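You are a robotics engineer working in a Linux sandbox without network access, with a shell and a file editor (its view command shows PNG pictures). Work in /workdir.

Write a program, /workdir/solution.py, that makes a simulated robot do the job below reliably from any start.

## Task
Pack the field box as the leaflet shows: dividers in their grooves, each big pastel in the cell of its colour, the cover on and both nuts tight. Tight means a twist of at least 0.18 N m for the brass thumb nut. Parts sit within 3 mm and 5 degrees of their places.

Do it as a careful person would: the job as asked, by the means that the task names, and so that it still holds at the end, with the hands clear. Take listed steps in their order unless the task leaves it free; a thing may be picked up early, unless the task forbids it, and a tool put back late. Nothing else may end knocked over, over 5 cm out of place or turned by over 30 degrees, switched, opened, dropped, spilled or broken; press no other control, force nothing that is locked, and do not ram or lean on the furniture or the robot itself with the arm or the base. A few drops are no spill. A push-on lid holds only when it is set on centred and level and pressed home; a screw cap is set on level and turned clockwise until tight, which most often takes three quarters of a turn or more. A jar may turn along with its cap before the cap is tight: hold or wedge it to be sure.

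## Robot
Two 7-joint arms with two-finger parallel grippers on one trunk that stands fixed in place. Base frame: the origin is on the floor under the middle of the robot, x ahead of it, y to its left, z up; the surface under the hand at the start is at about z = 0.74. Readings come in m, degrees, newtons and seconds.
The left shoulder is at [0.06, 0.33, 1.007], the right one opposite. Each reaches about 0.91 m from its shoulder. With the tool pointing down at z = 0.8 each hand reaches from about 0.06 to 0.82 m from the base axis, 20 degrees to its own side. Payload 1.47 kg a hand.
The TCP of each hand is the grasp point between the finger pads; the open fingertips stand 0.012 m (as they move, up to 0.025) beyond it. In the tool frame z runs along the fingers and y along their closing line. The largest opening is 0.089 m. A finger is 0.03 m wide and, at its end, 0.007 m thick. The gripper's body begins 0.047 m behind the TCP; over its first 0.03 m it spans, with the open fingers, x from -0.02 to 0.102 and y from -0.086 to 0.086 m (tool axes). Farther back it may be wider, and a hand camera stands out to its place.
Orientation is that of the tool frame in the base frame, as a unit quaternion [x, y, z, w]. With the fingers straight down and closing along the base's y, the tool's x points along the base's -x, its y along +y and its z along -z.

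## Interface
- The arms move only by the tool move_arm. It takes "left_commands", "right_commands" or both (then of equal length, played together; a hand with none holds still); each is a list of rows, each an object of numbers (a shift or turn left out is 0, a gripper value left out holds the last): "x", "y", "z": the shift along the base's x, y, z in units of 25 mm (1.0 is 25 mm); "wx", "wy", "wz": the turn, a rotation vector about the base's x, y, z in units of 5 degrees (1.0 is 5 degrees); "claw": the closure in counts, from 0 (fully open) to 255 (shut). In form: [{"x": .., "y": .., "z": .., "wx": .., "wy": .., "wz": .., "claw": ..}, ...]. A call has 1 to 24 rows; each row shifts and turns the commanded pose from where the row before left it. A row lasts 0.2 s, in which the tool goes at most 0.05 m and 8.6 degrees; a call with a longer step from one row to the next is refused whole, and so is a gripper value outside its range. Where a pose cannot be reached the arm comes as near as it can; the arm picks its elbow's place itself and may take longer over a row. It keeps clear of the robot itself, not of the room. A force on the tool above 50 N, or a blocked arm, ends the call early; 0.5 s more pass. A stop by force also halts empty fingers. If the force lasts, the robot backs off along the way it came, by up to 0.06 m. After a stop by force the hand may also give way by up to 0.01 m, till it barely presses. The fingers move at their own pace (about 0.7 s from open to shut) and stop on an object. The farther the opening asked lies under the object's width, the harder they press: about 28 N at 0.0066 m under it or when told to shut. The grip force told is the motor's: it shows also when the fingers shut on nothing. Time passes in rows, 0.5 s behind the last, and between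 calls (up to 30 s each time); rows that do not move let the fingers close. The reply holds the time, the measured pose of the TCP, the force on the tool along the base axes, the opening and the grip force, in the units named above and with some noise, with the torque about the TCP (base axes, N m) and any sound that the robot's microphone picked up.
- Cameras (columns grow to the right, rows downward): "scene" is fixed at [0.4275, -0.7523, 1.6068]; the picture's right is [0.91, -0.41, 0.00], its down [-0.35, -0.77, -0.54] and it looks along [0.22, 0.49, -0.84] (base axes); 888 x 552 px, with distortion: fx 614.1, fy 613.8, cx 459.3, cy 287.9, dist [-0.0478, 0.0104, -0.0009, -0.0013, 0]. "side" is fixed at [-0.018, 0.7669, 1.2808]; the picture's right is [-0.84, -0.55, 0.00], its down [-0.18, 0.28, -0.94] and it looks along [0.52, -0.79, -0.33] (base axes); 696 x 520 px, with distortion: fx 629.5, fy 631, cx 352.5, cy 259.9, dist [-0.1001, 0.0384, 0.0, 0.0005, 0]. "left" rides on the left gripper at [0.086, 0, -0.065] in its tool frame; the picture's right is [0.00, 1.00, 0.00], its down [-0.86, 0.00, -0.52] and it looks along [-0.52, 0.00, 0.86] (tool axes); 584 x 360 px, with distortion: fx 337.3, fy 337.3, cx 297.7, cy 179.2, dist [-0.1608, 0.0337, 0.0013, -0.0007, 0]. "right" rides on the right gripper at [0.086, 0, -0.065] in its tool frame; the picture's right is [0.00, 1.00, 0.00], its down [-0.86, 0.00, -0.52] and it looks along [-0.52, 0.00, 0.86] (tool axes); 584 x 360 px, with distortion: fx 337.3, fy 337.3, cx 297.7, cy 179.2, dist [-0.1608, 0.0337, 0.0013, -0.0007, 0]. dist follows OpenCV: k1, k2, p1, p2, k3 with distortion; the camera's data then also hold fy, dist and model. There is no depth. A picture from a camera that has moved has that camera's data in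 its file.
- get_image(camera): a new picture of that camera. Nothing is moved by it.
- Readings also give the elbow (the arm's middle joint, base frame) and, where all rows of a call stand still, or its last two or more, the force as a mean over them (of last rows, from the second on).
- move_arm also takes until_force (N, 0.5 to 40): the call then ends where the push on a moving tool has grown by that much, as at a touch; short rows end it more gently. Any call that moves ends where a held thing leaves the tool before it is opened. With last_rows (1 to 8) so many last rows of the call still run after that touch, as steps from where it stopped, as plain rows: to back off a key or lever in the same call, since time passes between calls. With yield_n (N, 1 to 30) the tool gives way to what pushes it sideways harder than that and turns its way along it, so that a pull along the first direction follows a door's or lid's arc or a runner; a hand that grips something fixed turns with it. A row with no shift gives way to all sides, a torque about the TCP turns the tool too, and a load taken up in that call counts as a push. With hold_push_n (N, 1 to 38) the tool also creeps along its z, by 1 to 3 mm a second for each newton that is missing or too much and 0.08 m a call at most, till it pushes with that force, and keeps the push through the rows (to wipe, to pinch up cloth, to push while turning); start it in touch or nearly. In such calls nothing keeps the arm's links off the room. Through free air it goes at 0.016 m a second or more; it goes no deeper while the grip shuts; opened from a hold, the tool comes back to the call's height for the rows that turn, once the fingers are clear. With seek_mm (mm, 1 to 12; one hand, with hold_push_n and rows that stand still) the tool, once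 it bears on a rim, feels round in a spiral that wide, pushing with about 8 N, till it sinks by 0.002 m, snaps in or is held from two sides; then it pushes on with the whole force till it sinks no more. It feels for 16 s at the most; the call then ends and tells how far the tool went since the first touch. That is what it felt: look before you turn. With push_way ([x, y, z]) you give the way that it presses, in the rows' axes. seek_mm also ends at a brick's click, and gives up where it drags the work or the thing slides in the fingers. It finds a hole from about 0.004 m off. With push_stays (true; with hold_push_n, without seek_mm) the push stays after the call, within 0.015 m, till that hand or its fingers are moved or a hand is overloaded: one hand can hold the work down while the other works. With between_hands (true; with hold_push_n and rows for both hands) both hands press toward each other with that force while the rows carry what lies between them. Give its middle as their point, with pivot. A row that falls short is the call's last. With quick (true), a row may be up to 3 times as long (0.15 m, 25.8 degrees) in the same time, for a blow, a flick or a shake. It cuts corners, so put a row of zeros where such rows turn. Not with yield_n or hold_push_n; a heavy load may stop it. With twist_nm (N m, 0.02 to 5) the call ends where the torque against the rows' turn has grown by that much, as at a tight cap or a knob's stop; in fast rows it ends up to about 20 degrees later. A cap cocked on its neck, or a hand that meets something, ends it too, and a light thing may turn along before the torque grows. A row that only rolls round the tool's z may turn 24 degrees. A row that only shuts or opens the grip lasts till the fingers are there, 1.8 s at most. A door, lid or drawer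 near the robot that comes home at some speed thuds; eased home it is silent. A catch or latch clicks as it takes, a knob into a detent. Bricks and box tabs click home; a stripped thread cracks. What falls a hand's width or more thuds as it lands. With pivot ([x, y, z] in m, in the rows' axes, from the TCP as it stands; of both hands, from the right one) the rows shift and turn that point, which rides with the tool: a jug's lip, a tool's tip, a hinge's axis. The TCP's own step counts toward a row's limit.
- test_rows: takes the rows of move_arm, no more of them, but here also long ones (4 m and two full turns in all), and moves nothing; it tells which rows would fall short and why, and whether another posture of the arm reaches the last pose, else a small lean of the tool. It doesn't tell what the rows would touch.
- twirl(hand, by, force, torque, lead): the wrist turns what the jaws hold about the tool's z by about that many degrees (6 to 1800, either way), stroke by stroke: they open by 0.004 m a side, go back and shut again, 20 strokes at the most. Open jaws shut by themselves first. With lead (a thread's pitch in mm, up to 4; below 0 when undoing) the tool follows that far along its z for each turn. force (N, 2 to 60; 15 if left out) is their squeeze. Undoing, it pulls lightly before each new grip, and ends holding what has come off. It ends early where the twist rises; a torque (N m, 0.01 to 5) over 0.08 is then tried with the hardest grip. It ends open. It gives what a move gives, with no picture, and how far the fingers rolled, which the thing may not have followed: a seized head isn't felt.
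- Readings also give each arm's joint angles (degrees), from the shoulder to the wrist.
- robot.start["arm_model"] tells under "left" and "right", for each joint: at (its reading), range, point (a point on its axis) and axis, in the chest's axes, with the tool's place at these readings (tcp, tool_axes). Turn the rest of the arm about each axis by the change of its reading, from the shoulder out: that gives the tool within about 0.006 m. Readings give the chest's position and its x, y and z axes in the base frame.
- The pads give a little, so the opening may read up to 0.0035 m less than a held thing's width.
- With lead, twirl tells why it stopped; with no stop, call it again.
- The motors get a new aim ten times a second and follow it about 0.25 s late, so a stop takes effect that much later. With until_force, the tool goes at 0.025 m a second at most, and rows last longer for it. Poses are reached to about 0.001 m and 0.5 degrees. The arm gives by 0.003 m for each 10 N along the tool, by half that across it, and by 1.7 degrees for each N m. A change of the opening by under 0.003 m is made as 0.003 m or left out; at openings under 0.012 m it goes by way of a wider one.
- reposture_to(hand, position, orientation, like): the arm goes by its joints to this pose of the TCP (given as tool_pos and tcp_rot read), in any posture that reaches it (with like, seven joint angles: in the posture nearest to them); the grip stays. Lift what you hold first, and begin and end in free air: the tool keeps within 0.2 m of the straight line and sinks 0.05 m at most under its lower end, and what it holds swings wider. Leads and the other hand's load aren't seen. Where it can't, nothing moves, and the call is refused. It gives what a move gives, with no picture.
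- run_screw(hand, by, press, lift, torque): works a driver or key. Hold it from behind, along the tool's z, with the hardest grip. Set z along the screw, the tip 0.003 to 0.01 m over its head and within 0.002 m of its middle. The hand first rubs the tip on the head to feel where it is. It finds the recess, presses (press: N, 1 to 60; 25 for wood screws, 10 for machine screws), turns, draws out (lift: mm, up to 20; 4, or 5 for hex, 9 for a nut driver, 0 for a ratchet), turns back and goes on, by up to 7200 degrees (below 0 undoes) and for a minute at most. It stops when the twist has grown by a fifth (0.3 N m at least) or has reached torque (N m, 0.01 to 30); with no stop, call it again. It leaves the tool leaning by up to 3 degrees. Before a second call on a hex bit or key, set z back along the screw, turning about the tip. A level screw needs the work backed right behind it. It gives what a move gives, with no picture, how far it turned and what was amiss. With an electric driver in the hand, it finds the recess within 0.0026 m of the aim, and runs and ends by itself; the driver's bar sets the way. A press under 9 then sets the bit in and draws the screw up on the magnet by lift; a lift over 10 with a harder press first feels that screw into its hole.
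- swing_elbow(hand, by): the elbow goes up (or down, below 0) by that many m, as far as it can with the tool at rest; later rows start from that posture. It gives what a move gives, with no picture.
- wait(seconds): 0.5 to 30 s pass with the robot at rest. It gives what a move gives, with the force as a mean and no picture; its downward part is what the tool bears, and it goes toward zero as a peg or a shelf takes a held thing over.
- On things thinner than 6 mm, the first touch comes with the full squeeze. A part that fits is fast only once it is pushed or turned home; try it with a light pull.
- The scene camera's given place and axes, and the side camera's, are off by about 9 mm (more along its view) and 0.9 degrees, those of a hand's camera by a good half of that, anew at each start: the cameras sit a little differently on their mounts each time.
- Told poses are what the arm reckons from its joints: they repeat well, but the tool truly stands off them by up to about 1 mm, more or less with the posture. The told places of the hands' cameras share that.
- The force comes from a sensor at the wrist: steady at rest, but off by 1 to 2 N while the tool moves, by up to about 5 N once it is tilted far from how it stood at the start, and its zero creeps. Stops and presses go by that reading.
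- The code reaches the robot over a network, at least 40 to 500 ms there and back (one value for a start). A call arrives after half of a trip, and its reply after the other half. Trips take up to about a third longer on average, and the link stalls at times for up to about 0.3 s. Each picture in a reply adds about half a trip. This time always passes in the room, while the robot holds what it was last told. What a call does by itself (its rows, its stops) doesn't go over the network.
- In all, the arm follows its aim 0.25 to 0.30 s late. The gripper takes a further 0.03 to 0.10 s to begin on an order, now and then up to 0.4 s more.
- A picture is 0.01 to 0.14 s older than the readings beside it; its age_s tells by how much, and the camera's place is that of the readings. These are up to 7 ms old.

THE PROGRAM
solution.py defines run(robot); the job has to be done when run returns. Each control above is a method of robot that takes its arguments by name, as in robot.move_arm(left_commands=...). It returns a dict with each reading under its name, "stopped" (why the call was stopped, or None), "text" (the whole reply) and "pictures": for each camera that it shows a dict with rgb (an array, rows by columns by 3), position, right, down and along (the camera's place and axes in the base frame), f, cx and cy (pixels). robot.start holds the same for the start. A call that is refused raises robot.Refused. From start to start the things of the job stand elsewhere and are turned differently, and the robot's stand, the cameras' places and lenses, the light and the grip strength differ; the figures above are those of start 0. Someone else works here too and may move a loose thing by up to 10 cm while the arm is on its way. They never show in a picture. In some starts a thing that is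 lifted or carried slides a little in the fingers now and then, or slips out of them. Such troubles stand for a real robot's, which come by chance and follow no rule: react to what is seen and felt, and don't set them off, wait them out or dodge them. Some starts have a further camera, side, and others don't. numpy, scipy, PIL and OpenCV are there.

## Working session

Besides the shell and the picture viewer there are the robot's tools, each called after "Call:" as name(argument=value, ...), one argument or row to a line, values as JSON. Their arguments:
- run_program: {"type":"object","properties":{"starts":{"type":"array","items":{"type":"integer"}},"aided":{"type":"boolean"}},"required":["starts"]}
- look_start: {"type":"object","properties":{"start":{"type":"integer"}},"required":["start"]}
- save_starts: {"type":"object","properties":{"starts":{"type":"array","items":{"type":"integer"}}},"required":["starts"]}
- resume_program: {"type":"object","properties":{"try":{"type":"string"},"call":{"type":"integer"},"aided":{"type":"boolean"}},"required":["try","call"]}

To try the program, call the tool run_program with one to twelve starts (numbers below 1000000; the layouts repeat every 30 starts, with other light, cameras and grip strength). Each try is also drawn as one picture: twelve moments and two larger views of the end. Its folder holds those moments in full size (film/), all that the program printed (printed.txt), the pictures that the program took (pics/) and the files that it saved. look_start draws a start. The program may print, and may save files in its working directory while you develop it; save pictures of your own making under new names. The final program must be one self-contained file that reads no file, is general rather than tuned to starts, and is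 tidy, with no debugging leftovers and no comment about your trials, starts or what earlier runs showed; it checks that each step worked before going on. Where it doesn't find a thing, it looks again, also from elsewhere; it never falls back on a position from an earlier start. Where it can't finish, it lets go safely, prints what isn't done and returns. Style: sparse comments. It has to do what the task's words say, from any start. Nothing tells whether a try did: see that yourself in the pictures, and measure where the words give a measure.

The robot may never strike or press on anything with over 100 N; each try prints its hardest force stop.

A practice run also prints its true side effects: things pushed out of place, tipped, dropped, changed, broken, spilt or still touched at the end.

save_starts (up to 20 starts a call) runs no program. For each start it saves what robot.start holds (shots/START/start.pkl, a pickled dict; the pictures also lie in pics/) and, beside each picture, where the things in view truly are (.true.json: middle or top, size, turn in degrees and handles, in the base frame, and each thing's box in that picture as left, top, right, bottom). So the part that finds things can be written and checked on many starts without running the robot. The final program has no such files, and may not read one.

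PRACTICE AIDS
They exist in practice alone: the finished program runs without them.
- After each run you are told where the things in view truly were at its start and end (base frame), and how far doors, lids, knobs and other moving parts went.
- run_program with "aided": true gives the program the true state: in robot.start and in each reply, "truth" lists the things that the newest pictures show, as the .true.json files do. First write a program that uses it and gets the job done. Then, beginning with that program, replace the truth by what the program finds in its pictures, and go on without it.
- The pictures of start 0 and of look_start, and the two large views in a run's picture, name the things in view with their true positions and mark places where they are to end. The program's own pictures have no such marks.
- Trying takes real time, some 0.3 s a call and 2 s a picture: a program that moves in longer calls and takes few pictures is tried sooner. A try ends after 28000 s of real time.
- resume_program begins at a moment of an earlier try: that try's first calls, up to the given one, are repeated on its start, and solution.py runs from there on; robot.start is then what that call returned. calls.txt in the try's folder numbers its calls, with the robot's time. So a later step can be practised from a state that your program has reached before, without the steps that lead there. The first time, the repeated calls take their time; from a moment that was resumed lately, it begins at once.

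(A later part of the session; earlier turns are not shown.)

```bash
cd /workdir && cat src/d_view.py src/e_site.py src/f_parts.py
```

```text
# ---------------------------------------------------------------- pictures and edge fitting

MOUNT = frame((0.08625, 0, -0.06381), np.array([[0, -0.85592, -0.51711], [1, 0, 0], [0, -0.51711, 0.85592]]))


# Each stuff's red-green and yellow-blue tint, with the grey board taken as white.
PAINTS = {"green": (-0.69, 0.57), "teal": (-0.91, -0.47), "blue": (-0.28, -1.16), "purple": (0.49, -0.53),
          "yellow": (0.25, 1.04), "orange": (0.92, 1.05), "red": (1.54, 0.79), "brown": (0.51, 0.50)}
TINTS = {**PAINTS, "brass": (0.35, 0.80), "wood": (0.28, 0.43), "dark wood": (0.32, 0.31), "grey": (0.0, 0.0),
         "cloth": (-0.24, -0.47)}
TABLE_TINT = 0.46


def tint_of(rgb):
    r, g, b = np.moveaxis(rgb / (rgb.mean(-1, keepdims=True) + 0.015), -1, 0)
    return np.stack([r - g, (r + g) / 2 - b], -1)


def sample(image, uv):
    uv = np.asarray(uv, np.float32)
    flat = uv.reshape(len(uv), -1, 2)
    values = cv2.remap(image, flat, None, cv2.INTER_LINEAR, borderMode=cv2.BORDER_REPLICATE)
    return values.reshape(uv.shape[:-1] + image.shape[2:])


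class View:
    """A picture of the hand camera with the pose it was taken from."""

    def __init__(self, picture, width, mount=MOUNT, light=(128.0, 1.0)):
        self.rgb = picture["rgb"].astype(np.float32)
        self.image = cv2.GaussianBlur(self.rgb, (0, 0), 0.7)
        axes = Rotation.from_matrix(np.c_[picture["right"], picture["down"], picture["along"]]).as_matrix()
        self.tool = frame(picture["position"], axes) @ inverse(MOUNT)
        self.focal = np.array([picture["f"], picture.get("fy", picture["f"])])
        self.centre = np.array([picture["cx"], picture["cy"]])
        self.dist = np.array(picture.get("dist", np.zeros(5)), float)
        self.width, self.mount, self.light = width, mount, light
        self.masks = {}

    @property
    def camera(self):
        return self.tool @ self.mount

    def pixels(self, points):
        """Where points in the camera's frame show."""
        x, y = np.clip(np.moveaxis(points[..., :2] / np.maximum(points[..., 2:], MM), -1, 0), -2, 2)
        k1, k2, p1, p2, k3 = self.dist
        r = x * x + y * y
        g = 1 + r * (k1 + r * (k2 + r * k3))
        bent = [x * g + 2 * p1 * x * y + p2 * (r + 2 * x * x), y * g + p1 * (r + 2 * y * y) + 2 * p2 * x * y]
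        return np.stack(bent, -1) * self.focal + self.centre

    def project(self, points):
        return self.pixels(apply(inverse(self.camera), points))

    def inside(self, uv, margin=2):
        return ((uv > margin) & (uv < np.array(self.rgb.shape[1::-1]) - 1 - margin)).all(-1)

    def shows(self, points, covers=(), margin=1.5 * MM):
        """Which points are in the picture, behind neither the fingers nor the covers (pose, blocks)."""
        ok = self.inside(self.project(points), 4)
        for T, blocks in [(self.tool, hand_blocks(self.width, margin)), *covers]:
            ok &= ~hidden(apply(inverse(T), self.camera[:3, 3]), apply(inverse(T), points), blocks)
        return ok

    def clear(self):
        """Where the picture shows the room and not the hand."""
        mask = np.zeros(self.rgb.shape[:2], np.float32)
        mask[1:-1, 1:-1] = 1
        for bounds in hand_blocks(self.width, 1.5 * MM):
            corners = self.project(apply(self.tool, grid_on(bounds, (2, 2, 9))))
            cv2.fillConvexPoly(mask, cv2.convexHull(np.int32(corners)), 0)
        return mask

    def colours(self, points):
        return sample(self.image, self.project(points))[self.shows(points)]

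    def like(self, *stuffs, ignore=()):
        """For each pixel, from 0 to 1, how much nearer its tint is to these stuffs' than to any other's."""
        white, gain = self.light
        tint = gain * tint_of(cv2.GaussianBlur(self.rgb, (0, 0), 1.1) / white)
        far = {name: np.hypot(tint[..., 0] - u, tint[..., 1] - v) for name, (u, v) in TINTS.items() if name not in ignore}
        own = np.min([far.pop(stuff) for stuff in stuffs], 0)
        other = np.min(list(far.values()), 0)
        return np.clip((other / (own + other) - 0.25) * 2, 0, 1).astype(np.float32)

    def scan(self, image, centre, radius, size, yaws, count=1, border=8 * MM):
        """The best level poses for an oblong that is bright in the image, with its contrast to its border."""
        pitch = max(1.5 * MM, radius / 160)
        ticks = np.arange(-radius, radius, pitch)
        grid = centre + ticks[:, None, None] * X + ticks[:, None] * Y
        uv = self.project(grid)
        valid = sample(self.clear(), uv)
        plan = sample(image, uv) * valid
        reach = int((np.hypot(*size) / 2 + 1.5 * border) / pitch)
        u, v = np.mgrid[-reach:reach + 1, -reach:reach + 1] * pitch
        scores = []
        for yaw in np.radians(yaws):
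            out = np.maximum(np.abs(u * np.cos(yaw) + v * np.sin(yaw)) - size[0] / 2,
                             np.abs(v * np.cos(yaw) - u * np.sin(yaw)) - size[1] / 2)
            means = []
            for part in (out <= 0, (out > 2 * MM) & (out < 2 * MM + border)):
                kernel = (part / part.sum()).astype(np.float32)
                total, seen = (cv2.filter2D(p, -1, kernel, borderType=cv2.BORDER_CONSTANT) for p in (plan, valid))
                means.append((total / np.maximum(seen, 0.05), seen))
            (inner, seen), (outer, _) = means
            scores.append((inner - outer) * np.clip(seen * 2.5 - 1.25, 0, 1))
        best, turn = np.max(scores, 0), np.argmax(scores, 0)
        found = []
        for _ in range(count):
            at = np.unravel_index(best.argmax(), best.shape)
            found.append((float(best[at]), frame(grid[at], spin(Z, yaws[turn[at]]))))
            best[np.linalg.norm(grid - grid[at], axis=2) < max(min(size), 20 * MM)] = -1
        return found

    def edges(self, shape, T, reach, covers=(), image=None, margin=1.5 * MM):
        """Seeks each visible piece of edge within `reach` pixels.

        Returns the pieces, how their pixel offsets change as they move, the offsets and their weights.
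        With a one-channel image only steps that fall outwards across the outline count.
        """
        to_camera = inverse(self.camera) @ T
        points, halves, outward = shape.seen_from(inverse(to_camera)[:3, 3])
        ok = self.shows(apply(T, points), covers, margin)
        points, halves, outward = points[ok], halves[ok], outward[ok]
        if not len(points):
            return points, points, np.zeros(0), np.zeros(0)
        uv = self.pixels(apply(to_camera, points))
        slope = np.stack([self.pixels(apply(to_camera, points + 1e-5 * d)) - uv for d in np.eye(3)], 2) / 1e-5
        along = np.einsum("nij,nj->ni", slope, halves)
        normal = unit(along[:, ::-1] * (1, -1))
        normal[np.einsum("ni,nij,nj->n", normal, slope, outward) < 0] *= -1
        steps = np.arange(-reach - 1, reach + 1.1, 0.5)
        grid = (uv[:, None, None] + steps[:, None, None] * normal[:, None, None]
                + np.linspace(-0.7, 0.7, 5)[:, None] * along[:, None, None])
        profile = sample(self.image if image is None else image, grid).mean(2)
        change = profile[:, :-2] - profile[:, 2:]
        if image is None:
            change = np.linalg.norm(change, axis=2)
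            strength = change / (profile[:, 1:-1].mean(2) * 0.08 + 2)
        else:
            strength = change / 0.06
        left, mid, right = change[:, :-2], change[:, 1:-1], change[:, 2:]
        merit = ((mid > left) & (mid >= right)) * strength[:, 1:-1] * np.exp(-(steps[2:-2] / reach) ** 2)
        at = np.arange(len(uv)), merit.argmax(1)
        offset = steps[2:-2][at[1]] + 0.25 * (right[at] - left[at]) / np.maximum(2 * mid[at] - left[at] - right[at], 1e-6)
        weight = np.clip(strength[:, 1:-1][at] - 0.4, 0, 1) * (merit[at] > 0)
        length = np.minimum(np.linalg.norm(along, axis=1) / 2, 1)
        return points, np.einsum("ni,nij->nj", normal, slope), np.where(weight > 0, offset, 99), weight * length


def motion_rows(points, slopes):
    return np.c_[slopes, np.cross(points, slopes)]


def solve(rows, offsets, weights, drift, spread, scale):
    """A robust step that closes the offsets, held back by a prior of the given spread."""
    step = np.zeros(len(spread))
    for _ in range(4):
        w = weights / (1 + ((offsets - rows @ step) / scale) ** 2) ** 2 / scale ** 2
        step = np.linalg.solve(rows.T * w @ rows + np.diag(spread ** -2.0), rows.T * w @ offsets - drift / spread ** 2)
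    return step


def spread(mm, degrees):
    return np.r_[np.broadcast_to(mm, 3) * MM, np.radians(np.broadcast_to(degrees, 3))]


def fit(views, shape, guess, prior, reaches=(8, 5, 3, 2.5, 2.5), images=None, **options):
    """Refines a pose on the edges in the views; returns it and the share of edges that agree.

    With masks as images the outline may be wider or narrower all round.
    """
    T = guess
    for reach in reaches:
        found = [v.edges(shape, T, reach, image=i, **options) for v, i in zip(views, images or [None] * len(views))]
        points, slopes, offsets, weights = map(np.concatenate, zip(*found))
        if len(points) < 8:
            return T, 0.0
        rows = np.c_[motion_rows(points, slopes), np.full(len(points), bool(images))]
        step = solve(rows, offsets, weights, np.r_[untwist(inverse(guess) @ T), 0], np.r_[prior, 1], reach * 0.35)
        T = T @ twist(step[:6])
    return T, float(np.mean(np.exp(-(offsets - rows @ step) ** 2 / 2) * (weights > 0)))


def mount_rows(view, T, points, slopes):
    to_camera = inverse(view.camera) @ T
    return -motion_rows(apply(to_camera, points), slopes @ to_camera[:3, :3].T)


def mount_from_fingers(views):
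    """A first estimate of how the camera sits on the hand, from where the open fingers show."""
    brightest = np.max([v.image.mean(2) for v in views], 0)
    dark = cv2.GaussianBlur((brightest < 0.5 * np.median(brightest)).astype(np.float32), (0, 0), 1.5)
    view = copy.copy(views[0])
    for reach in (60, 40, 25, 12, 6, 4):
        points, slopes, offsets, weights = view.edges(FINGERS, view.tool, reach, image=dark, margin=-2 * MM)
        rows = mount_rows(view, view.tool, points, slopes)
        drift = untwist(inverse(MOUNT) @ view.mount)
        view.mount = view.mount @ twist(solve(rows, offsets, weights, drift, spread(10, 0.05), reach * 0.5))
    return view.mount


def calibrate(views, T):
    """Fits the camera's mount and the box together, on views from all round and on the open fingers."""
    guess, mount = T, views[0].mount
    prior = np.r_[spread(30, (0.01, 0.01, 10)), spread(15, 2)]
    fingers = copy.copy(views[0])
    fingers.image = np.median([v.image for v in views], 0).astype(np.float32)
    for reach in (10, 8, 6, 4, 3, 2.5, 2.5):
        points, slopes, offset, weight = fingers.edges(FINGERS, fingers.tool, reach, margin=-2 * MM)
        found = [(np.c_[np.zeros((len(points), 6)), mount_rows(fingers, fingers.tool, points, slopes)], offset, 4 * weight)]
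        for view in views:
            points, slopes, offset, weight = view.edges(BOX, T, reach, margin=reach * MM)
            found.append((np.c_[motion_rows(points, slopes), mount_rows(view, T, points, slopes)], offset, weight))
        rows, offsets, weights = map(np.concatenate, zip(*found))
        drift = np.r_[untwist(inverse(guess) @ T), untwist(inverse(MOUNT) @ mount)]
        step = solve(rows, offsets, weights, drift, prior, reach * 0.35)
        T, mount = T @ twist(step[:6]), mount @ twist(step[6:])
        for view in (*views, fingers):
            view.mount = mount
    return mount, T, float(np.mean(np.abs(offsets) < 1.5))


# ---------------------------------------------------------------- the work place

TABLE, BOARD, FLOOR = -44 * MM, -33 * MM, -25 * MM
CELLS = [np.array([x, y, 0]) * MM for x in (36, -36) for y in (66, 22, -22, -66)]
WALLS = [block(x, (-110, 110), (-33, 0)) for x in ((-79, -70), (70, 79))]
WALLS += [block((-79, 79), y, (-33, 0)) for y in ((-110, -86), (86, 110))]
PACKING_BOARD = block((-218, 102), (-380, 380), (-44, -33))
BATTENS, CRADLES = slab(88, 119, (-33, -24)), block((-85, 59), (-357, -154), (-33, -29.5))
STUDS = [block((-3, 3), (y - 3, y + 3), (0, 19)) for y in (100, -100)]


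def within(T, bounds, point, margin=0.0):
    xy = apply(inverse(T), point)[:2]
    return (xy > bounds[0, :2] - margin).all() and (xy < bounds[1, :2] + margin).all()


@functools.lru_cache(None)
def hand_points(width):
    body = [block((-20, 38), (-86, 86), (-150, -47)), block((38, 104), (-25, 25), (-90, -47))]
    counts = [(7, 2, 2), (4, 4, 2), (7, 6, 2)] * 2 + [(4, 9, 2), (5, 3, 2)]
    return np.concatenate([grid_on(bounds, n) for bounds, n in zip(hand_blocks(width) + body, counts)])


class Relief:
    """How high things stand on the table, from blocks given with their poses."""

    def __init__(self, box, solids):
        self.box, self.boxes = box, []
        for T, bounds in solids:
            flat = spin(Z, heading(T[:3, 1]))
            corners = apply(T, grid_on(bounds, (2, 2, 2))) @ flat
            self.boxes.append((flat, corners.min(0), corners.max(0)))

    def heights(self, points, margin=0.0):
        beyond = apply(inverse(self.box), points)[:, 0] - PACKING_BOARD[1, 0] - 5 * MM
        leaflet = 1.9 * np.maximum(beyond, 0)
        heights = self.box[2, 3] + TABLE + leaflet
        for flat, low, high in self.boxes:
            xy = points @ flat[:, :2]
            over = ((xy > low[:2] - margin) & (xy < high[:2] + margin)).all(1)
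            heights[over] = np.maximum(heights[over], high[2])
        return heights

    def room(self, T, *widths):
        """How far the hand could sink from this pose before it meets something."""
        points = apply(T, np.concatenate([hand_points(width) for width in widths]))
        return np.min(points[:, 2] - self.heights(points, 1.5 * MM))


def outlook(point, distance, yaw, lean, aside=0.0):
    """A reachable pose from which the hand camera sees the point."""
    across = unit(np.cross(point - SHOULDER, Z))
    for extra in sorted(range(-20, 45, 4), key=abs):
        turn = spin(across, extra) @ attitude(yaw, lean)
        T = frame(point - turn @ (MOUNT[:3, 3] + distance * MOUNT[:3, 2] + aside * Y), turn)
        if reachable(T):
            return T
    raise Trouble("it is out of reach")


# ---------------------------------------------------------------- the parts

# A way to hold a part: the tool's pose in its frame, and whether it can go to its place like that.
Hold = namedtuple("Hold", "cost tool width opening final")


def hold(cost, tips, turn, width, opening, final=True):
    return Hold(cost, frame(np.multiply(tips, MM) - turn[:, 2] * tip(width * MM), turn), width * MM, opening * MM, final)


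def upright(T, axis=0):
    """The same pose with the turn about one of its axes undone: x for a rod, z for a disc."""
    if axis == 0:
        y = unit(np.cross(Z, T[:3, 0]))
        return frame(T[:3, 3], np.c_[T[:3, 0], y, np.cross(T[:3, 0], y)])
    return frame(T[:3, 3], spin(Z, heading(T[:3, 2])) @ spin(Y, angle(T[:3, 2], Z)))


class Part:
    """`target` is its place in the box's frame. From above it shows as an oblong of `size`, `rise` over the board."""
    yaws, flips, by_colour = np.arange(0, 180, 10), (0, 180), False

    def __init__(self, name, target):
        self.name, self.target = name, target
        self.pose, self.done = None, False

    def solids(self):
        return [(self.pose, bounds) for bounds in self.bulk]

    def grasps(self):
        return [(turned(self.pose, flip), way) for flip in self.flips for way in self.holds]

    def masks(self, views):
        for view in views:
            if self.name not in view.masks:
                view.masks[self.name] = self.mask(view)
        return [view.masks[self.name] for view in views]

    def follow(self, views, T, prior, reaches, **options):
        return fit(views, self.shape, T, prior, reaches, self.masks(views) if self.by_colour else None, **options)


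class Divider(Part):
    rise, play, slack = 10 * MM, spread((3, 0.5, 1.5), (0.2, 2, 0.5)), spread((2, 1.5, 1.5), (4, 1, 2))
    yaws = np.arange(0, 180, 4)

    def __init__(self, name, target, half, notches, stand, shifts):
        super().__init__(name, target)
        self.shape, self.standing = divider_shape(half, notches), divider_shape(half, notches, stand)
        self.size, self.bulk = ((half + stand) * MM, 20 * MM), [slab(half, 2, (-25, 0))]
        self.stand, self.home = slab(stand, 10.5, (-25, -17)), None
        self.holds = [hold(i + lean / 10 + (opening < 20), (shift, 0, -14), attitude(0, lean), 4, opening)
                      for i, shift in enumerate(shifts) for lean in (0, 4, 8) for opening in (20, 13)]

    def solids(self):
        return super().solids() + [(self.home, self.stand)] * (self.home is not None)

    def mask(self, view):
        return view.like("wood", "dark wood", "brown")

    def measure(self, views, T):
        guesses = [T @ frame((x * MM, 0, 15 * MM)) for x in (-16, -8, 0, 8, 16)]
        fits = [fit(views, self.standing, guess, spread((6, 6, 0.5), (0.01, 0.01, 3)), (12, 8, 5, 3, 2.5)) for guess in guesses]
        return max(fits, key=lambda f: f[1])


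class Pastel(Part):
    shape, size, rise, bulk = pastel_shape(), (56 * MM, 20 * MM), 10 * MM, [slab(30, 11.2, (-10, 10))]
    play, slack = spread((4, 0.5, 1.5), (0.01, 6, 1)), spread((2.3, 2.3, 5), (999, 8, 4))
    by_colour = True

    def __init__(self, colour, target):
        super().__init__(colour + " pastel", target)
        self.colour, self.holds = colour, []
        for lean, roll, (depth, opening) in itertools.product(
                (0, 6, 12, 18, 26, -8, -16), (0, 8, -8, 16, -16, 24, -24), itertools.product((5, 3.5, 2), (34, 28))):
            cost = abs(lean) / 40 + abs(roll) / 10 + (5 - depth) * 0.4 + (opening < 34) * 0.7
            turn = spin(X, roll) @ attitude(0, lean)
            self.holds += [hold(cost + abs(shift) / 12 + 4 * bool(roll), shift * X + depth * turn[:, 2], turn, 22.5, opening, not roll)
                           for shift in (0, 7, -7, 14, -14)]
            if abs(roll) < 10:
                turn = attitude(90, lean, roll)
                self.holds += [hold(cost + 8, shift * Y + depth * turn[:, 2], turn, 60, opening + 38, False) for shift in (0, 5, -5, 9, -9)]

    def mask(self, view):
        return view.like(self.colour, ignore=["brass"])

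    def measure(self, views, T):
        T, _ = self.follow(views, T, spread(10, (0.01, 15, 10)), (20, 14, 9, 6))
        T, agreement = self.follow(views, upright(T), spread(5, (0.01, 15, 5)), (5, 4, 3))
        return upright(T), agreement

    def levelling(self, T):
        return bend(T[:3, 0], unit(T[:3, 0] * (1, 1, 0)))


class Cover(Part):
    shape, size, rise = cover_shape(), (18 * MM, 80 * MM), 24 * MM
    bulk, yaws = [slab(79, 110, (-4, 0)), slab(7.5, 40, (0, 25))], np.arange(0, 180, 6)
    play, slack = spread((3, 1, 1.5), (1, 3, 1)), spread((2.5, 2.5, 1.5), (0.8, 1.2, 2))
    holds = [hold(abs(lean - 22) / 10, (0, 0, 15) + 8 * attitude(0, lean)[:, 2], attitude(0, lean), 79, 89) for lean in range(10, 47, 6)]

    def mask(self, view):
        bright = np.clip(view.image.mean(2) / np.mean(view.light[0]) * 4 - 1.8, 0, 1)
        return 1 - view.like("wood") * bright.astype(np.float32)

    def measure(self, views, T):
        guesses = [T @ frame((x * MM, y * MM, -20 * MM)) for x, y in ((0, 0), (6, 0), (-6, 0), (0, 6), (0, -6))]
        fits = [self.follow(views, guess, spread((10, 10, 1), (0.5, 0.5, 5)), (16, 10, 6, 4)) for guess in guesses]
        return self.follow(views, max(fits, key=lambda f: f[1])[0], spread(3, 2), (4, 3, 2.5))


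class Nut(Part):
    shape, size, rise, bulk = nut_shape(), (20 * MM, 20 * MM), 6 * MM, [slab(12.8, 12.8, (-7.5, 7.5))]
    yaws, flips = [0], range(0, 360, 15)
    play, slack = spread((2, 0.5, 1.5), (1, 4, 0.01)), spread((2.5, 2.5, 1.5), (5, 5, 999))
    holds = [hold(abs(shift) / 3 + 4 * bool(shift) + (4.5 - depth) + (opening < 38), (shift, 0, -depth), attitude(0), 25, opening, not shift)
             for shift in (0, 4, -4, 8, -8) for depth in (4.5, 3, 1.5) for opening in (38, 31)]
    righting = [hold(max(lean - 55, -30 - lean, 0) / 5 + abs(lean) / 50 + abs(shift) / 4 + (6 - depth) / 2 + (opening < 38),
                     2 * Z + attitude(0, lean) @ (shift, 0, depth), attitude(0, lean), 25, opening, False)
                for lean in range(-175, 180, 7) for shift in (0, 4, -4, 8, -8) for depth in (6, 3) for opening in (38, 31)]

    def grasps(self):
        if angle(self.pose[:3, 2], Z) < 1:
            return super().grasps()
        return [(turned(self.pose, flip), way) for flip in (0, 180) for way in self.righting]

    def mask(self, view):
        white = view.rgb / view.light[0]
        glare = np.clip((view.rgb[..., :2].min(2) - 215) / 20, 0, 1) * np.clip((tint_of(white)[..., 1] - 0.04) / 0.08, 0, 1)
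        return np.maximum(view.like("brass", ignore=["yellow"]), glare).astype(np.float32)

    def measure(self, views, T):
        masks = self.masks(views)
        turns = [np.eye(3), spin(X, 180)] + [spin(Z, a) @ spin(Y, t) for t in (35, 85, 135) for a in range(0, 360, 45)]
        fits = []
        for turn in turns:
            rough, _ = fit(views, self.shape, frame(T[:3, 3], turn), spread(8, (25, 25, 0.01)), (16, 10, 6), masks)
            fits.append(self.follow(views, rough, spread(3, (15, 15, 0.01)), (4, 3, 2.5)))
        best = sorted(fits, key=lambda f: -f[1])[:4]
        T, agreement = max((self.follow(views, T, spread(3, (15, 15, 0.01)), (5, 3, 2.5)) for T, _ in best), key=lambda f: f[1])
        if angle(T[:3, 2], Z) < 10:
            return self.follow(views, frame(T[:3, 3]), spread(2, 0.0001), (4, 3, 2.5))
        return upright(T, 2), agreement

    def levelling(self, T):
        return bend(T[:3, 2], Z)
```

```bash
cd /workdir && cat src/g_job.py; cat tmp/dev.py; cat tmp/build.sh
```

```text
# ---------------------------------------------------------------- the job

def spiral(count, pitch):
    """Offsets to try one after another, the smallest first."""
    steps = np.arange(count)
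    return pitch * np.sqrt(steps)[:, None] * np.c_[np.cos(2.4 * steps), np.sin(2.4 * steps), 0 * steps]


class Job:
    def __init__(self, robot):
        self.robot, self.arm = robot, Arm(robot)
        self.mount, self.light, self.box = MOUNT, (128.0, 1.0), None
        self.load = None
        self.long = [Divider("long divider", frame(turn=spin(Z, 90)), 88.8, (-44, 0, 44), 60, (0, 12, -12))]
        self.shorts = [Divider("short divider", frame(y * MM * Y), 72.6, (), 50, (20, 27, -20)) for y in (44, 0, -44)]
        self.pastels = [Pastel(colour, None) for colour in PAINTS]
        self.cover = Cover("cover", frame(4 * MM * Z))
        self.nuts = [Nut("nut", frame((0, y * MM, 11.5 * MM))) for y in (-100, 100)]
        self.parts = [self.cover, *self.pastels, *self.long, *self.shorts, *self.nuts]

    # ---- moving and looking

    @property
    def safe_height(self):
        return 0.95 if self.box is None else self.box[2, 3] + 66 * MM

    def go(self, T, width=None):
        """Travels to a pose over the top of everything."""
        if self.arm.T[2, 3] < self.safe_height - 3 * MM:
            self.arm.rise(self.safe_height - self.arm.T[2, 3], 15 * MM)
        over = shifted(T, max(self.safe_height - T[2, 3], 0) * Z)
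        self.arm.move(over, width)
        if over[2, 3] > T[2, 3] + MM:
            self.arm.move(T, step=15 * MM)

    def view(self):
        picture = self.robot.get_image(camera="right")["pictures"]["right"]
        return View(picture, self.arm.width, self.mount, self.light)

    def look(self, point, distance, yaw, lean, aside=0.0):
        T = outlook(np.asarray(point, float), distance, yaw, lean, aside)
        self.go(shifted(T, max(self.safe_height - T[2, 3], 0) * Z), OPEN)
        return self.view()

    def overview(self, x, ys):
        return [self.look((x, y, 0.74), 0.42, 0, 31) for y in ys]

    def stereo(self, T):
        """Two views of a pose, one from each side of its x axis."""
        side = azimuth(T[:3, 3])
        yaw = side + wrapped(heading(T[:3, 1]) - 90 - side, 180)
        return [self.look(T[:3, 3], 0.185, yaw, 12, aside) for aside in (-0.07, 0.07)]

    # ---- the box

    def find_box(self, views, centre, radius):
        found = []
        for view in views:
            level = view.image.mean(2)
            dark = np.clip(2.2 - 2.4 * level / np.percentile(level, 65), 0, 1).astype(np.float32)
            found += view.scan(dark, centre, radius, (0.16, 0.22), np.arange(-45, 46, 3), border=12 * MM)
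        score, T = max(found, key=lambda f: f[0])
        if score < 0.3:
            raise Trouble("the box is not in sight")
        guesses = [T @ frame((x * MM, y * MM, 0)) for x in (-10, 0, 10) for y in (-24, -12, 0, 12, 24)]
        return max((fit(views, BOX, guess, spread((10, 10, 4), (0.01, 0.01, 4)), (12, 8, 5, 3)) for guess in guesses), key=lambda f: f[1])[0]

    def settle_in(self, x, ys):
        """Finds the box, calibrates the hand camera on it and reads the colours of its cells."""
        wide = self.overview(x, ys)
        self.mount = mount_from_fingers(wide)
        for view in wide:
            view.mount = self.mount
        self.box = self.find_box(wide, np.array([x, np.mean(ys), 0.784]), 0.5)
        close = [self.look(self.box[:3, 3], 0.23, 0, 28)]
        self.box = self.find_box(close, self.box[:3, 3], 0.2)
        close += [self.look(self.box[:3, 3], 0.2, yaw, lean) for yaw, lean in ((80, 15), (135, 10), (0, 5), (-90, 15), (-125, 15))]
        self.mount, self.box, agreement = calibrate(wide + close, self.box)
        if agreement < 0.78:
            raise Trouble("the box does not look as it should")

        def colours(views, bounds):
            points = apply(self.box, grid_on(bounds, (30, 30, 2)))
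            return np.concatenate([view.colours(points) for view in views])

        white = np.median(colours(wide, block((-210, -95), (-370, 370), (-33, -33))), 0)
        table = np.median(tint_of(colours(wide, block((-300, -225), (-370, 370), (-44, -44))) / white), 0)
        self.light = white, np.clip(TABLE_TINT / np.linalg.norm(table), 0.7, 1.5)
        smudges = []
        for cell in CELLS:
            tints = self.light[1] * tint_of(colours(close[:1], slab(14, 7, (-25, -25)) + cell) / white)
            smudges.append(tints.mean(0))
        misfit = np.linalg.norm(np.array(list(PAINTS.values()))[:, None] - 1.3 * np.array(smudges), axis=2)
        for pastel, cell in zip(self.pastels, linear_sum_assignment(misfit ** 2)[1]):
            pastel.target = frame(CELLS[cell] + (FLOOR + 10 * MM) * Z)
        self.pastels.sort(key=lambda pastel: tuple(-pastel.target[:2, 3]))
        for view in wide:
            view.light = self.light
        self.sight_all(wide)

    def refit_box(self, views, covers=()):
        box, agreement = fit(views, BOX, self.box, spread((3, 3, 0.5), (0.001, 0.001, 1)), (7, 4, 2.5, 2.5), covers=covers)
        if agreement < 0.4:
            raise Trouble("the box is not where it was")
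        self.box = box

    def solids(self, skip=None):
        solids = [(self.box, bounds) for bounds in (PACKING_BOARD, BATTENS, *WALLS, *STUDS)]
        for part in self.parts:
            if part.pose is not None:
                solids += part.solids()[len(part.bulk) * (part is skip):]
        return solids

    # ---- finding the parts

    def sight(self, part, views, centre, radius):
        """Seeks the part near a place and measures its pose; tells whether it is there."""
        others = [(T, bounds) for other in self.parts if other is not part and other.pose is not None
                  for T, bounds in other.solids()[-1 if other is self.cover else 0:]]
        centre = np.r_[centre[:2], self.box[2, 3] + BOARD + part.rise]
        found = [f for view, mask in zip(views, part.masks(views)) for f in view.scan(mask, centre, radius, part.size, part.yaws, 8)]
        results, least = [], 0.35
        for score, T in sorted(found, key=lambda f: -f[0]):
            place = T[:3, 3]
            if (score < least or len(results) == 4 or within(self.box, BATTENS, place, -5 * MM)
                    or apply(inverse(self.box), place)[0] > PACKING_BOARD[1, 0] + 5 * MM
                    or any(within(*other, place, 4 * MM) for other in others)):
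                continue
            T, agreement = part.measure(views, T)
            results.append((score * agreement ** 2, agreement, T))
            least = max(least, 0.8 * score * agreement)
        _, agreement, T = max(results, key=lambda r: r[0], default=(0, 0, None))
        if agreement < 0.45:
            return False
        part.pose = T
        return True

    def sight_all(self, views):
        loose = [part for part in self.parts if not part.done]
        for part in loose:
            part.pose = None
        for part in loose:
            self.sight(part, views, apply(self.box, (-0.1, 0, 0)), 0.55)

    def locate(self, part):
        """Measures the part from close by, seeking it from afar when it is not where it was."""
        x, y = self.box[:2, 3]
        searches = [(x - 0.1, (y - 0.3, y, y + 0.27)), (x - 0.2, (y + 0.2, y - 0.1, y - 0.4)), (x - 0.04, (y - 0.4, y - 0.15, y + 0.15))]
        for _ in range(7):
            if part.pose is None and searches:
                self.sight_all(self.overview(*searches.pop(0)))
            if part.pose is None:
                continue
            before = part.pose
            views = self.stereo(before)
            if not self.sight(part, views, before[:3, 3], 0.04) and not self.sight(part, views, before[:3, 3], 0.15):
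                part.pose = None
            elif apart(before, part.pose) < 20 * MM:
                for other in self.pastels + self.nuts:
                    if other is not part and not other.done and other.pose is not None and apart(other.pose, part.pose) < 85 * MM:
                        self.sight(other, views, other.pose[:3, 3], 0.04)
                return views
        raise Trouble("it is not in sight")

    def in_place(self, part):
        """Looks whether the part sits at its place."""
        views = self.stereo(self.box @ part.target)
        covers = [(self.box, WALLS)]
        if part is not self.cover and part not in self.nuts:
            self.refit_box(views)
        target = self.box @ part.target
        T, agreement = part.follow(views, target, np.minimum(4 * part.slack, spread(6, 8)) * (part.slack < 1) + 1e-5, (14, 9, 6, 4, 3, 2.5), covers=covers)
        part.pose = T if agreement > 0.45 else None
        return agreement > 0.45 and (np.abs(untwist(inverse(target) @ T)) < part.slack).all()

    # ---- taking a part

    def goal(self, part, tool):
        """The pose of the part at its place that suits a hand holding it like this."""
        poses = [turned(self.box @ part.target, flip) for flip in part.flips]
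        poses = [T for T in poses if reachable(T @ tool) and reachable(shifted(T @ tool, 25 * MM * Z))]
        return min(poses, key=lambda T: abs(swivel(T @ tool) + 20), default=None)

    def choose(self, part):
        """The best grasp that has room; one that can't go to the part's place serves to lay it out."""
        near = [(T, b) for T, b in self.solids(part) + [(self.box, CRADLES)] if within(T, b, part.pose[:3, 3], 0.13)]
        relief, options = Relief(self.box, near), []
        for pose, way in part.grasps():
            T = pose @ way.tool
            if T[2, 2] < -0.4:
                options.append((way.cost + abs(wrapped(heading(T[:3, 0]) - azimuth(T[:3, 3]))) / 300, T, way))
        fallback = None
        for cost, T, way in sorted(options, key=lambda option: option[0]):
            if fallback and cost > fallback[0] + 4:
                break
            if not reachable(T) or not reachable(T @ frame(-50 * MM * Z)) or relief.room(T, way.opening, way.width) < 0.8 * MM:
                continue
            if way.final and self.goal(part, way.tool) is not None:
                return T, way
            fallback = fallback or (cost, T, way._replace(final=False))
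        if not fallback:
            raise Trouble("the fingers have no room round it")
        return fallback[1:]

    def take(self, part):
        arm = self.arm
        self.locate(part)
        T, way = self.choose(part)
        self.go(T @ frame(-50 * MM * Z), way.opening)
        seen, agreement = part.follow([self.view()], part.pose, spread((4, 4, 0.01), (0.01, 0.01, 3)), (10, 6, 4, 2.5))
        if agreement < 0.4 or apart(seen, part.pose) > 3 * MM:
            raise Trouble("it has moved")
        arm.feel(T @ frame(-8 * MM * Z), 6, 5 * MM)
        if arm.feel(T, 3, 1.5 * MM):
            if apart(arm.T, T) > 3.5 * MM:
                raise Trouble("the fingers met something")
            arm.rise(MM)
        arm.grip(0)
        if abs(arm.width - way.width + MM) > 3.5 * MM:
            arm.grip(way.opening)
            raise Trouble("the fingers did not close on it")
        arm.holding, self.load = arm.width, (part, way)
        pose = T @ inverse(way.tool)
        self.held = inverse(arm.T) @ pose
        self.held = frame(self.held[:3, 3] * (1, 0, 1), inverse(way.tool)[:3, :3]) if way.final else self.held
        if isinstance(part, Divider) and part.home is None:
            part.home = pose
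        arm.rise(14 * MM, 4 * MM)
        return way

    def check_hold(self, part):
        """Measures how the part lies in the fingers now."""
        view = self.view()
        T, agreement = part.follow([view], view.tool @ self.held, part.play, (14, 9, 6, 4, 3, 2.5))
        if agreement < 0.4:
            raise Trouble("it does not lie in the fingers as it should")
        self.held = inverse(view.tool) @ T
        return view, [(T, part.bulk)]

    def release(self, opening):
        part, _ = self.load
        part.pose, self.load = self.arm.T @ self.held, None
        self.arm.grip(opening)
        self.arm.move(self.arm.T @ frame(-28 * MM * Z), step=7 * MM)

    def lay_out(self):
        """Sets the held part down on a free spot of the board, as level as the hand allows."""
        part, way = self.load
        relief = Relief(self.box, self.solids(part) + [(self.box, CRADLES)])
        spots = apply(self.box, grid_on(block((-175, -95), (-330, 330), (-33, -33)), (9, 45, 2))[::2])
        spots = spots[relief.heights(spots, 38 * MM) < spots[:, 2] + MM]
        spots = sorted(spots, key=lambda spot: np.linalg.norm(spot - self.arm.T[:3, 3]))
        level = Rotation.from_matrix(part.levelling(self.arm.T @ self.held)).as_rotvec(degrees=True)
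        for share, spot, yaw in itertools.product(np.linspace(1, 0, 11), spots[::3], (90, -90, 60, -60, 0, 120, -120)):
            turn = spin(level, share) @ self.arm.T[:3, :3]
            turn = spin(Z, azimuth(spot) + yaw + 90 - heading(turn[:, 1])) @ turn
            if turn[2, 0] < -0.52 or turn[2, 2] > -0.5:
                continue
            T = frame(spot - turn @ self.held[:3, 3], turn)
            T[2, 3] += spot[2] - apply(T @ self.held, part.shape.points)[:, 2].min()
            room = relief.room(T, way.opening, way.width)
            if room > -6 * MM and reachable(T) and reachable(shifted(T, 70 * MM * Z)):
                T = shifted(T, max(-room, 0) * Z)
                self.go(shifted(T, 12 * MM * Z))
                self.arm.feel(shifted(T, -4 * MM * Z))
                return self.release(way.opening)
        raise Trouble("there is no free spot to set it down")

    # ---- putting the parts in place

    def hover(self, part, way, height):
        """Brings the part over its place and looks at both; returns the hand's pose that puts it there."""
        self.go(shifted(self.goal(part, way.tool) @ inverse(self.held), height * Z))
        view, covers = self.check_hold(part)
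        if part is not self.cover and part not in self.nuts:
            self.refit_box([view], covers)
        return view, covers

    def sink(self, part, way, entry, pitch, tries=14):
        """Lowers the part to its place; where it meets a rim it is lifted a little and tried next to it."""
        arm, clear = self.arm, entry
        goal = self.goal(part, way.tool) @ inverse(self.held)
        for offset in spiral(tries, pitch):
            T = shifted(goal, goal[:3, :3] @ offset * (1, 1, 0))
            for gap in (5 * MM, 2 * MM):
                arm.move(shifted(T, (clear + gap) * Z), step=3 * MM)
            arm.feel(shifted(T, -3 * MM * Z), 2.2, 0.9 * MM)
            clear = arm.T[2, 3] - goal[2, 3]
            if clear < 2 * MM:
                return
        raise Trouble("it does not go in")

    def put_divider(self, part, way):
        self.hover(part, way, 36 * MM)
        self.sink(part, way, 25.5 * MM, 0.25 * MM)
        self.release(14 * MM)

    def put_pastel(self, part, way):
        self.hover(part, way, 38 * MM)
        T = self.goal(part, way.tool) @ inverse(self.held)
        ribs = np.concatenate([grid_on(bounds, (2, 2, 2)) for bounds in hand_blocks(way.width)[1::3]])
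        T = shifted(T, (self.box[2, 3] + MM - apply(T, ribs)[:, 2].min()) * Z)
        self.arm.move(shifted(T, 20 * MM * Z), step=4 * MM)
        if self.arm.feel(T, 3, 1.5 * MM) and apart(self.arm.T, T) > 3 * MM:
            raise Trouble("it does not go into its cell")
        self.release(26 * MM)

    def put_cover(self, part, way):
        self.hover(part, way, 28 * MM)
        self.sink(part, way, 19.5 * MM, 0.5 * MM)
        self.release(OPEN)

    def put_nut(self, part, way):
        arm = self.arm
        view, covers = self.hover(part, way, 38 * MM)
        stud = frame(apply(self.box, part.target[:3, 3] * (1, 1, 0)))
        stud, agreement = fit([view], STUD, stud, spread((2, 2, 0.01), 0.001), (8, 5, 3, 2.5), covers=covers)
        T = frame(stud[:3, 3] + 19 * MM * Z, attitude(azimuth(stud[:3, 3]) - 20))
        T = shifted(T, 7.5 * MM * Z - T[:3, :3] @ self.held[:3, 3])
        for gap in (8 * MM, 3 * MM):
            arm.move(shifted(T, gap * Z), step=3 * MM)
        arm.feel(shifted(T, -14 * MM * Z))
        self.load = arm.holding = None
        for _ in range(6):
            stopped = arm.note(self.robot.twirl(hand="right", by=720, torque=0.25, lead=1.0))
            if stopped:
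                break
            arm.move(frame(np.r_[stud[:2, 3], arm.T[2, 3]], T[:3, :3]), step=2 * MM)
        arm.rise(28 * MM, 7 * MM)

    def recover(self):
        """Lets go safely of what the hand holds and gets it clear."""
        if self.load and self.arm.holding:
            part, way = self.load
            if isinstance(part, (Pastel, Nut)):
                self.lay_out()
            else:
                self.go(shifted(part.pose @ inverse(self.held), 20 * MM * Z))
                self.arm.feel(shifted(part.pose @ inverse(self.held), -2 * MM * Z))
                self.release(way.opening)
        if self.load:
            self.load[0].pose = self.load = None
        self.arm.rise(max(self.safe_height - self.arm.T[2, 3], 0))

    def pack(self, part, put):
        if self.arm.contorted():
            self.arm.move(shifted(self.arm.T, max(0.95 - self.arm.T[2, 3], 0) * Z))
            self.arm.unfold()
        for _ in range(4):
            way = self.take(part)
            if way.final:
                put(part, way)
                part.done = self.in_place(part)
                return
            self.lay_out()

    def work(self):
        self.arm.park_left()
        self.arm.unfold()
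        self.settle_in(0.63, (-0.55, -0.25, 0.05))
        for parts, put in ((self.long, self.put_divider), (self.shorts, self.put_divider), (self.pastels, self.put_pastel),
                           ([self.cover], self.put_cover), (self.nuts, self.put_nut)):
            for _, part in itertools.product(range(4), parts):
                if not part.done:
                    try:
                        self.pack(part, put)
                    except Trouble as trouble:
                        print(f"{part.name}: {trouble}")
                        self.recover()
            if not all(part.done for part in parts):
                return


def run(robot):
    job = Job(robot)
    job.work()
    print("Not done:", [part.name for part in job.parts if not part.done])


import pickle, time, traceback
_LOG = open('log.txt', 'w')
def LOG(*a):
    print(*a, file=_LOG, flush=True)
def F(T):
    v = untwist(T); return '[%s|%s]' % (' '.join('%.1f' % x for x in v[:3] * 1e3), ' '.join('%.1f' % x for x in np.degrees(v[3:])))
def P(T):
    v = lean_and_yaw(T); return '[%s|%.1f %.1f %.1f]' % (' '.join('%.1f' % x for x in T[:3, 3] * 1e3), v[0], v[1], v[3])
def O(T):
    return 'None' if T is None else '(%s y%.1f p%.1f t%.1f)' % (' '.join('%.1f' % x for x in T[:3, 3] * 1e3), heading(T[:3, 0]), 90 - angle(T[:3, 0], Z), angle(T[:3, 2], Z))
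REC = dict(views=[], events=[])
class Proxy:
    def __init__(s, r): s.r = r; s.start = r.start; s.Refused = r.Refused; s.n = 0; s.truth = None
    def __getattr__(s, k):
        def f(**a):
            s.n += 1; r = getattr(s.r, k)(**a)
            if r.get('truth') and k == 'get_image': s.truth = r['truth']['things'] if isinstance(r['truth'], dict) else r['truth']
            if k == 'get_image':
                p = dict(r['pictures']['right']); p['png'] = cv2.imencode('.png', p.pop('rgb'))[1]
                REC['views'].append(dict(call=s.n, pic=p, truth=s.truth, width=JOB.arm.width)); LOG('      %d view %d' % (s.n, len(REC['views']) - 1))
            elif k != 'move_arm': LOG('      %d %s %s t=%.0f' % (s.n, k, r.get('stopped'), r.get('time_s', 0)), r['right_tool_pos'], [l for l in r['text'].split('\n') if 'roll' in l or 'strok' in l or 'sound' in l or 'heard' in l], r.get('right_torque'))
            elif r.get('stopped') and 'as was asked' not in r['stopped']: LOG('      %d STOP' % s.n, r['stopped'])
            for l in r.get('text', '').split('\n'):
                if 'sound' in l or 'heard' in l or 'microph' in l: LOG('      %d HEARD' % s.n, l)
            return r
        return f
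def truth_of(part):
    tr = [t for t in JOB.robot.truth or [] if part.name in t['name'] and 'yaw' in t]
    if not tr: return ''
    T = JOB.arm.T @ JOB.held if JOB.load and JOB.load[0] is part else part.pose
    if T is None: return str([(t['centre'], t['yaw'], t['tilt']) for t in tr])
    t = min(tr, key=lambda t: np.linalg.norm(t['centre'] - T[:3, 3]))
    c = T[:3, 3] + T[:3, 2] * (-.0125 if 'div' in part.name else .0105 if 'cover' in part.name else 0)
    return 'ERR(%s y%.1f tilt%.0f)' % (' '.join('%.1f' % x for x in (c - t['centre']) * 1e3), wrapped(heading(T[:3, 0]) - t['yaw'], 90), t['tilt'])
def wrap(cls, name, post):
    old = getattr(cls, name)
    def f(s, *a, **k):
        try: r = old(s, *a, **k)
        except Trouble as e:
            if not hasattr(e, 'said'): LOG('  !! %s: %s' % (name, e)); e.said = 1
            raise
        post(s, r, *a, **k); return r
    setattr(cls, name, f)
_fit = fit
LAST = [0]
def fit(views, shape, guess, *a, **k):
    T, q = _fit(views, shape, guess, *a, **k); LAST[0] = q
    if shape is STUD: LOG('   stud', F(inverse(guess) @ T), '%.2f' % q)
    return T, q
def _mv(s, r, T, width=None, step=0.03, **o):
    e = s.T[:3, 3] - T[:3, 3]; d = np.degrees(untwist(s.T @ inverse(T))[3:])
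    if o or step < .0035 or np.linalg.norm(e) > .0025 or np.abs(d).max() > 1.5:
        LOG('    %d %s %s e %s %s F %s T %s w %.1f %s' % (s.robot.n, 'feel' if o else 'move', P(s.T), np.round(e * 1e3, 1), np.round(d, 1), s.reply['right_ft_force'], s.reply['right_torque'], s.width * 1e3, 'TOUCH' if r else ''), np.int32(s.reply['right_joint angles']) if np.linalg.norm(e) > .0025 and not o else '')
wrap(Arm, 'move', _mv)
wrap(Arm, 'grip', lambda s, r, w: LOG('    %d grip %.1f -> %.1f %s' % (s.robot.n, w * 1e3, s.width * 1e3, s.reply['right_grasp_force'])))
def ev(kind, part, T): REC['events'].append(dict(kind=kind, name=part.name, T=T, view=len(REC['views']) - 1, box=JOB.box))
wrap(Job, 'settle_in', lambda s, r, *a: (LOG('box', O(s.box), 'mount', F(inverse(MOUNT) @ s.mount), s.light, [p.colour for p in s.pastels]), REC.update(mount=s.mount, light=s.light, box=s.box)))
wrap(Job, 'sight_all', lambda s, r, *a: LOG('all', *['%s %s;' % (p.name[:6], O(p.pose)) for p in s.parts if not p.done]))
wrap(Job, 'locate', lambda s, r, p: (LOG('  located', p.name, O(p.pose), truth_of(p)), ev('located', p, p.pose)))
wrap(Job, 'choose', lambda s, r, p: LOG('  chose %.2f' % r[1].cost, P(r[0]), 'rel', P(r[1].tool), r[1][2:], np.int32(s.arm.reply['right_joint angles'])))
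wrap(Job, 'refit_box', lambda s, r, *a: LOG('   box', O(s.box), '%.2f' % LAST[0]))
_ch = Job.check_hold
def check_hold(s, p, *a):
    H = s.held
    try: return _ch(s, p, *a)
    finally: LOG('   held', F(inverse(H) @ s.held), '%.2f' % LAST[0], truth_of(p)); ev('held', p, s.arm.T @ s.held)
Job.check_hold = check_hold
wrap(Job, 'in_place', lambda s, r, p: (LOG('  in place', p.name, r, F(inverse(s.box @ p.target) @ p.pose) if p.pose is not None else None, '%.2f' % LAST[0], truth_of(p)), ev('placed', p, p.pose)))
for n in ('take', 'lay_out', 'sink', 'recover', 'put_pastel', 'put_nut'): wrap(Job, n, lambda *a, **k: None)
_pack = Job.pack
def pack(s, part, *a):
    LOG('== %s call %d t=%.0f' % (part.name, s.robot.n, s.arm.reply['time_s'])); return _pack(s, part, *a)
Job.pack = pack
_init = Job.__init__
def init(s, r):
    global JOB
    JOB = s; _init(s, r)
    if OPTS.get('no_nuts'): s.put_nut = lambda p, w: (s.hover(p, w, .038), s.lay_out(), setattr(p, 'fake', 1)); old = s.in_place; s.in_place = lambda p: hasattr(p, 'fake') or old(p)
Job.__init__ = init
_run = run
def run(robot):
    try: _run(Proxy(robot))
    except Exception: LOG(traceback.format_exc()); print(traceback.format_exc()[-300:])
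    finally: LOG('END t=%.0f cpu=%.0f' % (JOB.arm.reply['time_s'], time.process_time()), [p.name for p in JOB.parts if not p.done]); pickle.dump(REC, open('rec.pkl', 'wb'))
#!/bin/bash
# build.sh [dev options] | final
cd /workdir; cat src/[a-z]_*.py > tmp/core.py
if [ "$1" == final ]; then cp tmp/core.py solution.py; else (cat tmp/core.py; echo; echo "OPTS = dict($1)"; cat tmp/dev.py) > solution.py; fi
```

```bash
cd /workdir && ls runs | tail -8; ls runs/011_start10; grep -n -E "==|!!|STOP|HEARD|located|held|chose|in place" runs/011_start10/log.txt | cut -c1-220 | head -40; echo; grep -n -E "==|!!|STOP|HEARD|located|held|chose|in place" runs/011_start23/log.txt | cut -c1-220 | head -60
```

```text
010_start6
010_start9
011_start0
011_start1
011_start10
011_start19
011_start23
011_start5
calls.txt
film
film.png
log.txt
pics
printed.txt
rec.pkl
solution.py
13:== long divider call 20 t=43
16:  located long divider (548.2 -248.9 775.8 y90.1 p-0.0 t0.0) ERR(0.2 1.1 0.3 y0.1 tilt0)
17:  chose 0.00 [548.2 -248.9 786.8|-0.0 0.0 90.1] rel [0.0 0.0 11.0|0.0 0.0 0.0] (0.004, 0.02, True) [-44  -1  48 136  18  45 -98]
22:      34 STOP stopped in row 15 (right hand): the held thing left the tool; the commanded pose is now the measured one
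23:  !! move: it left the fingers
24:== long divider call 35 t=103
43:  located long divider (519.0 -525.8 775.7 y90.1 p0.0 t0.0) ERR(-100.0 -276.8 -31.8 y2.1 tilt16)
44:  chose 0.00 [519.0 -525.8 786.7|0.0 0.0 -89.9] rel [0.0 0.0 11.0|0.0 0.0 0.0] (0.004, 0.02, True) [-61  33  55 104 -45  60 103]
50:   held [2.7 -0.0 0.2|0.0 -0.1 -0.1] 0.60 ERR(61.8 -2.6 12.5 y1.9 tilt16)
94:  !! sink: it does not go in
97:== long divider call 129 t=290
109:  located long divider (518.9 -527.8 774.9 y90.2 p0.0 t0.0) ERR(-93.1 -266.8 -24.6 y3.2 tilt89)
110:  chose 0.00 [518.9 -527.8 785.9|0.0 0.0 -89.8] rel [0.0 0.0 11.0|0.0 0.0 0.0] (0.004, 0.02, True) [ -2  21 -14 107  -8  48  79]
116:   held [1.4 -0.1 0.9|0.0 -1.3 -0.0] 0.84 ERR(68.9 10.9 20.9 y2.8 tilt89)
160:  !! sink: it does not go in
163:== long divider call 211 t=432
178:  !! locate: it is not in sight

13:== long divider call 20 t=44
16:  located long divider (548.7 -251.0 775.1 y89.9 p-0.0 t0.0) ERR(0.7 -1.0 -0.4 y-0.1 tilt0)
17:  chose 0.00 [548.7 -251.0 786.0|-0.0 0.0 89.9] rel [0.0 0.0 11.0|0.0 0.0 0.0] (0.004, 0.02, True) [-45  -1  49 136  18  45 -98]
23:   held [1.6 0.1 0.3|-0.0 -0.5 -0.0] 0.72 ERR(-0.5 -2.4 0.5 y-0.2 tilt0)
67:  !! sink: it does not go in
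70:== long divider call 85 t=187
73:  located long divider (548.9 -252.1 775.0 y90.2 p-0.0 t0.0) ERR(0.9 -1.1 -0.5 y0.2 tilt0)
74:  chose 0.00 [548.9 -252.1 785.9|-0.0 0.0 90.2] rel [0.0 0.0 11.0|0.0 0.0 0.0] (0.004, 0.02, True) [-49  -4  53 135  20  47 -99]
80:   held [1.2 0.1 0.3|-0.0 -0.2 -0.0] 0.73 ERR(0.0 -3.1 1.3 y-0.2 tilt0)
98:  in place long divider True [0.6 0.2 -0.5|0.6 0.1 0.0] 0.88 ERR(0.5 -1.4 -0.5 y-0.2 tilt0)
99:== short divider call 120 t=250
103:  located short divider (518.2 -511.0 775.4 y89.9 p-0.0 t0.0) ERR(0.2 -1.0 -0.1 y-0.1 tilt0)
104:  chose 0.00 [518.3 -491.0 786.3|-0.0 0.0 89.9] rel [20.0 0.0 11.0|0.0 0.0 0.0] (0.004, 0.02, True) [ -3  20 -11 108 -10  48  82]
110:   held [2.3 0.5 0.3|0.0 -0.6 0.0] 0.73 ERR(2.1 -1.6 7.6 y-0.3 tilt1)
154:  !! sink: it does not go in
157:== short divider call 186 t=361
160:  located short divider (564.0 9.0 774.7 y89.9 p-0.0 t0.0) ERR(1.0 -1.0 -0.8 y-0.1 tilt0)
161:  chose 0.00 [564.0 29.0 785.6|-0.0 0.0 89.9] rel [20.0 0.0 11.0|0.0 0.0 0.0] (0.004, 0.02, True) [  6  18  29 115   1  41 -57]
167:   held [0.5 -0.0 0.8|0.1 -0.3 0.0] 0.74 ERR(1.2 -1.3 -0.2 y-0.3 tilt0)
176:  in place short divider True [0.1 0.3 -0.4|0.3 0.0 -0.1] 0.89 ERR(0.5 -1.1 -0.3 y-0.2 tilt0)
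177:== short divider call 212 t=406
180:  located short divider (506.0 -13.2 775.1 y89.9 p-0.0 t0.0) ERR(1.0 -23.2 -0.4 y-0.1 tilt0)
181:  chose 0.00 [506.1 6.8 786.1|-0.0 0.0 89.9] rel [20.0 0.0 11.0|0.0 0.0 0.0] (0.004, 0.02, True) [  2   7  33 129   9  37 -61]
183:  !! take: it has moved
184:== short divider call 220 t=419
187:  located short divider (517.8 -513.4 775.0 y89.6 p0.0 t0.0) ERR(-0.2 -1.4 -0.5 y-0.4 tilt0)
188:  chose 0.00 [518.0 -493.4 786.0|0.0 -0.0 89.6] rel [20.0 0.0 11.0|0.0 0.0 0.0] (0.004, 0.02, True) [-12  18  -2 108 -14  51  84]
194:   held [0.2 0.1 0.7|0.0 -0.6 -0.1] 0.75 ERR(0.7 -0.8 -1.0 y0.0 tilt0)
203:  in place short divider True [-0.0 0.5 -0.4|-0.0 0.1 0.1] 0.89 ERR(0.5 -0.9 -0.3 y-0.1 tilt0)
204:== short divider call 246 t=471
207:  located short divider (506.1 -13.3 775.2 y89.9 p-0.0 t0.0) ERR(1.1 -23.3 -0.3 y-0.1 tilt0)
208:  chose 0.00 [506.1 6.7 786.1|-0.0 0.0 89.9] rel [20.0 0.0 11.0|0.0 0.0 0.0] (0.004, 0.02, True) [ -8   9  45 128   5  38 -57]
213:      259 STOP stopped in row 9 (right hand): the held thing left the tool; the commanded pose is now the measured one
214:  !! move: it left the fingers
215:== short divider call 260 t=496
234:  !! locate: it is not in sight
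235:== short divider call 291 t=619
256:  !! locate: it is not in sight
```

```bash
cd /workdir && sed -n 25,40p runs/011_start10/calls.txt | cut -c1-400; cat runs/011_start10/printed.txt | tail -40 | cut -c1-300
```

```text
25 83.2 s get_image
26 87.2 s move_arm
27 88.2 s move_arm
28 88.6 s get_image
29 91.4 s move_arm
30 93.5 s move_arm
31 95.0 s move_arm
32 96.6 s move_arm
33 98.5 s move_arm
34 102.2 s move_arm
35 103.2 s move_arm
36 106.7 s move_arm
37 107.1 s get_image
38 110.3 s move_arm
39 110.6 s get_image
40 113.6 s move_arm
long divider: it left the fingers
long divider: it does not go in
long divider: it does not go in
long divider: it is not in sight
Not done: ['cover', 'green pastel', 'teal pastel', 'blue pastel', 'purple pastel', 'yellow pastel', 'orange pastel', 'red pastel', 'brown pastel', 'long divider', 'short divider', 'short divider', 'short divider', 'nut', 'nut']
```

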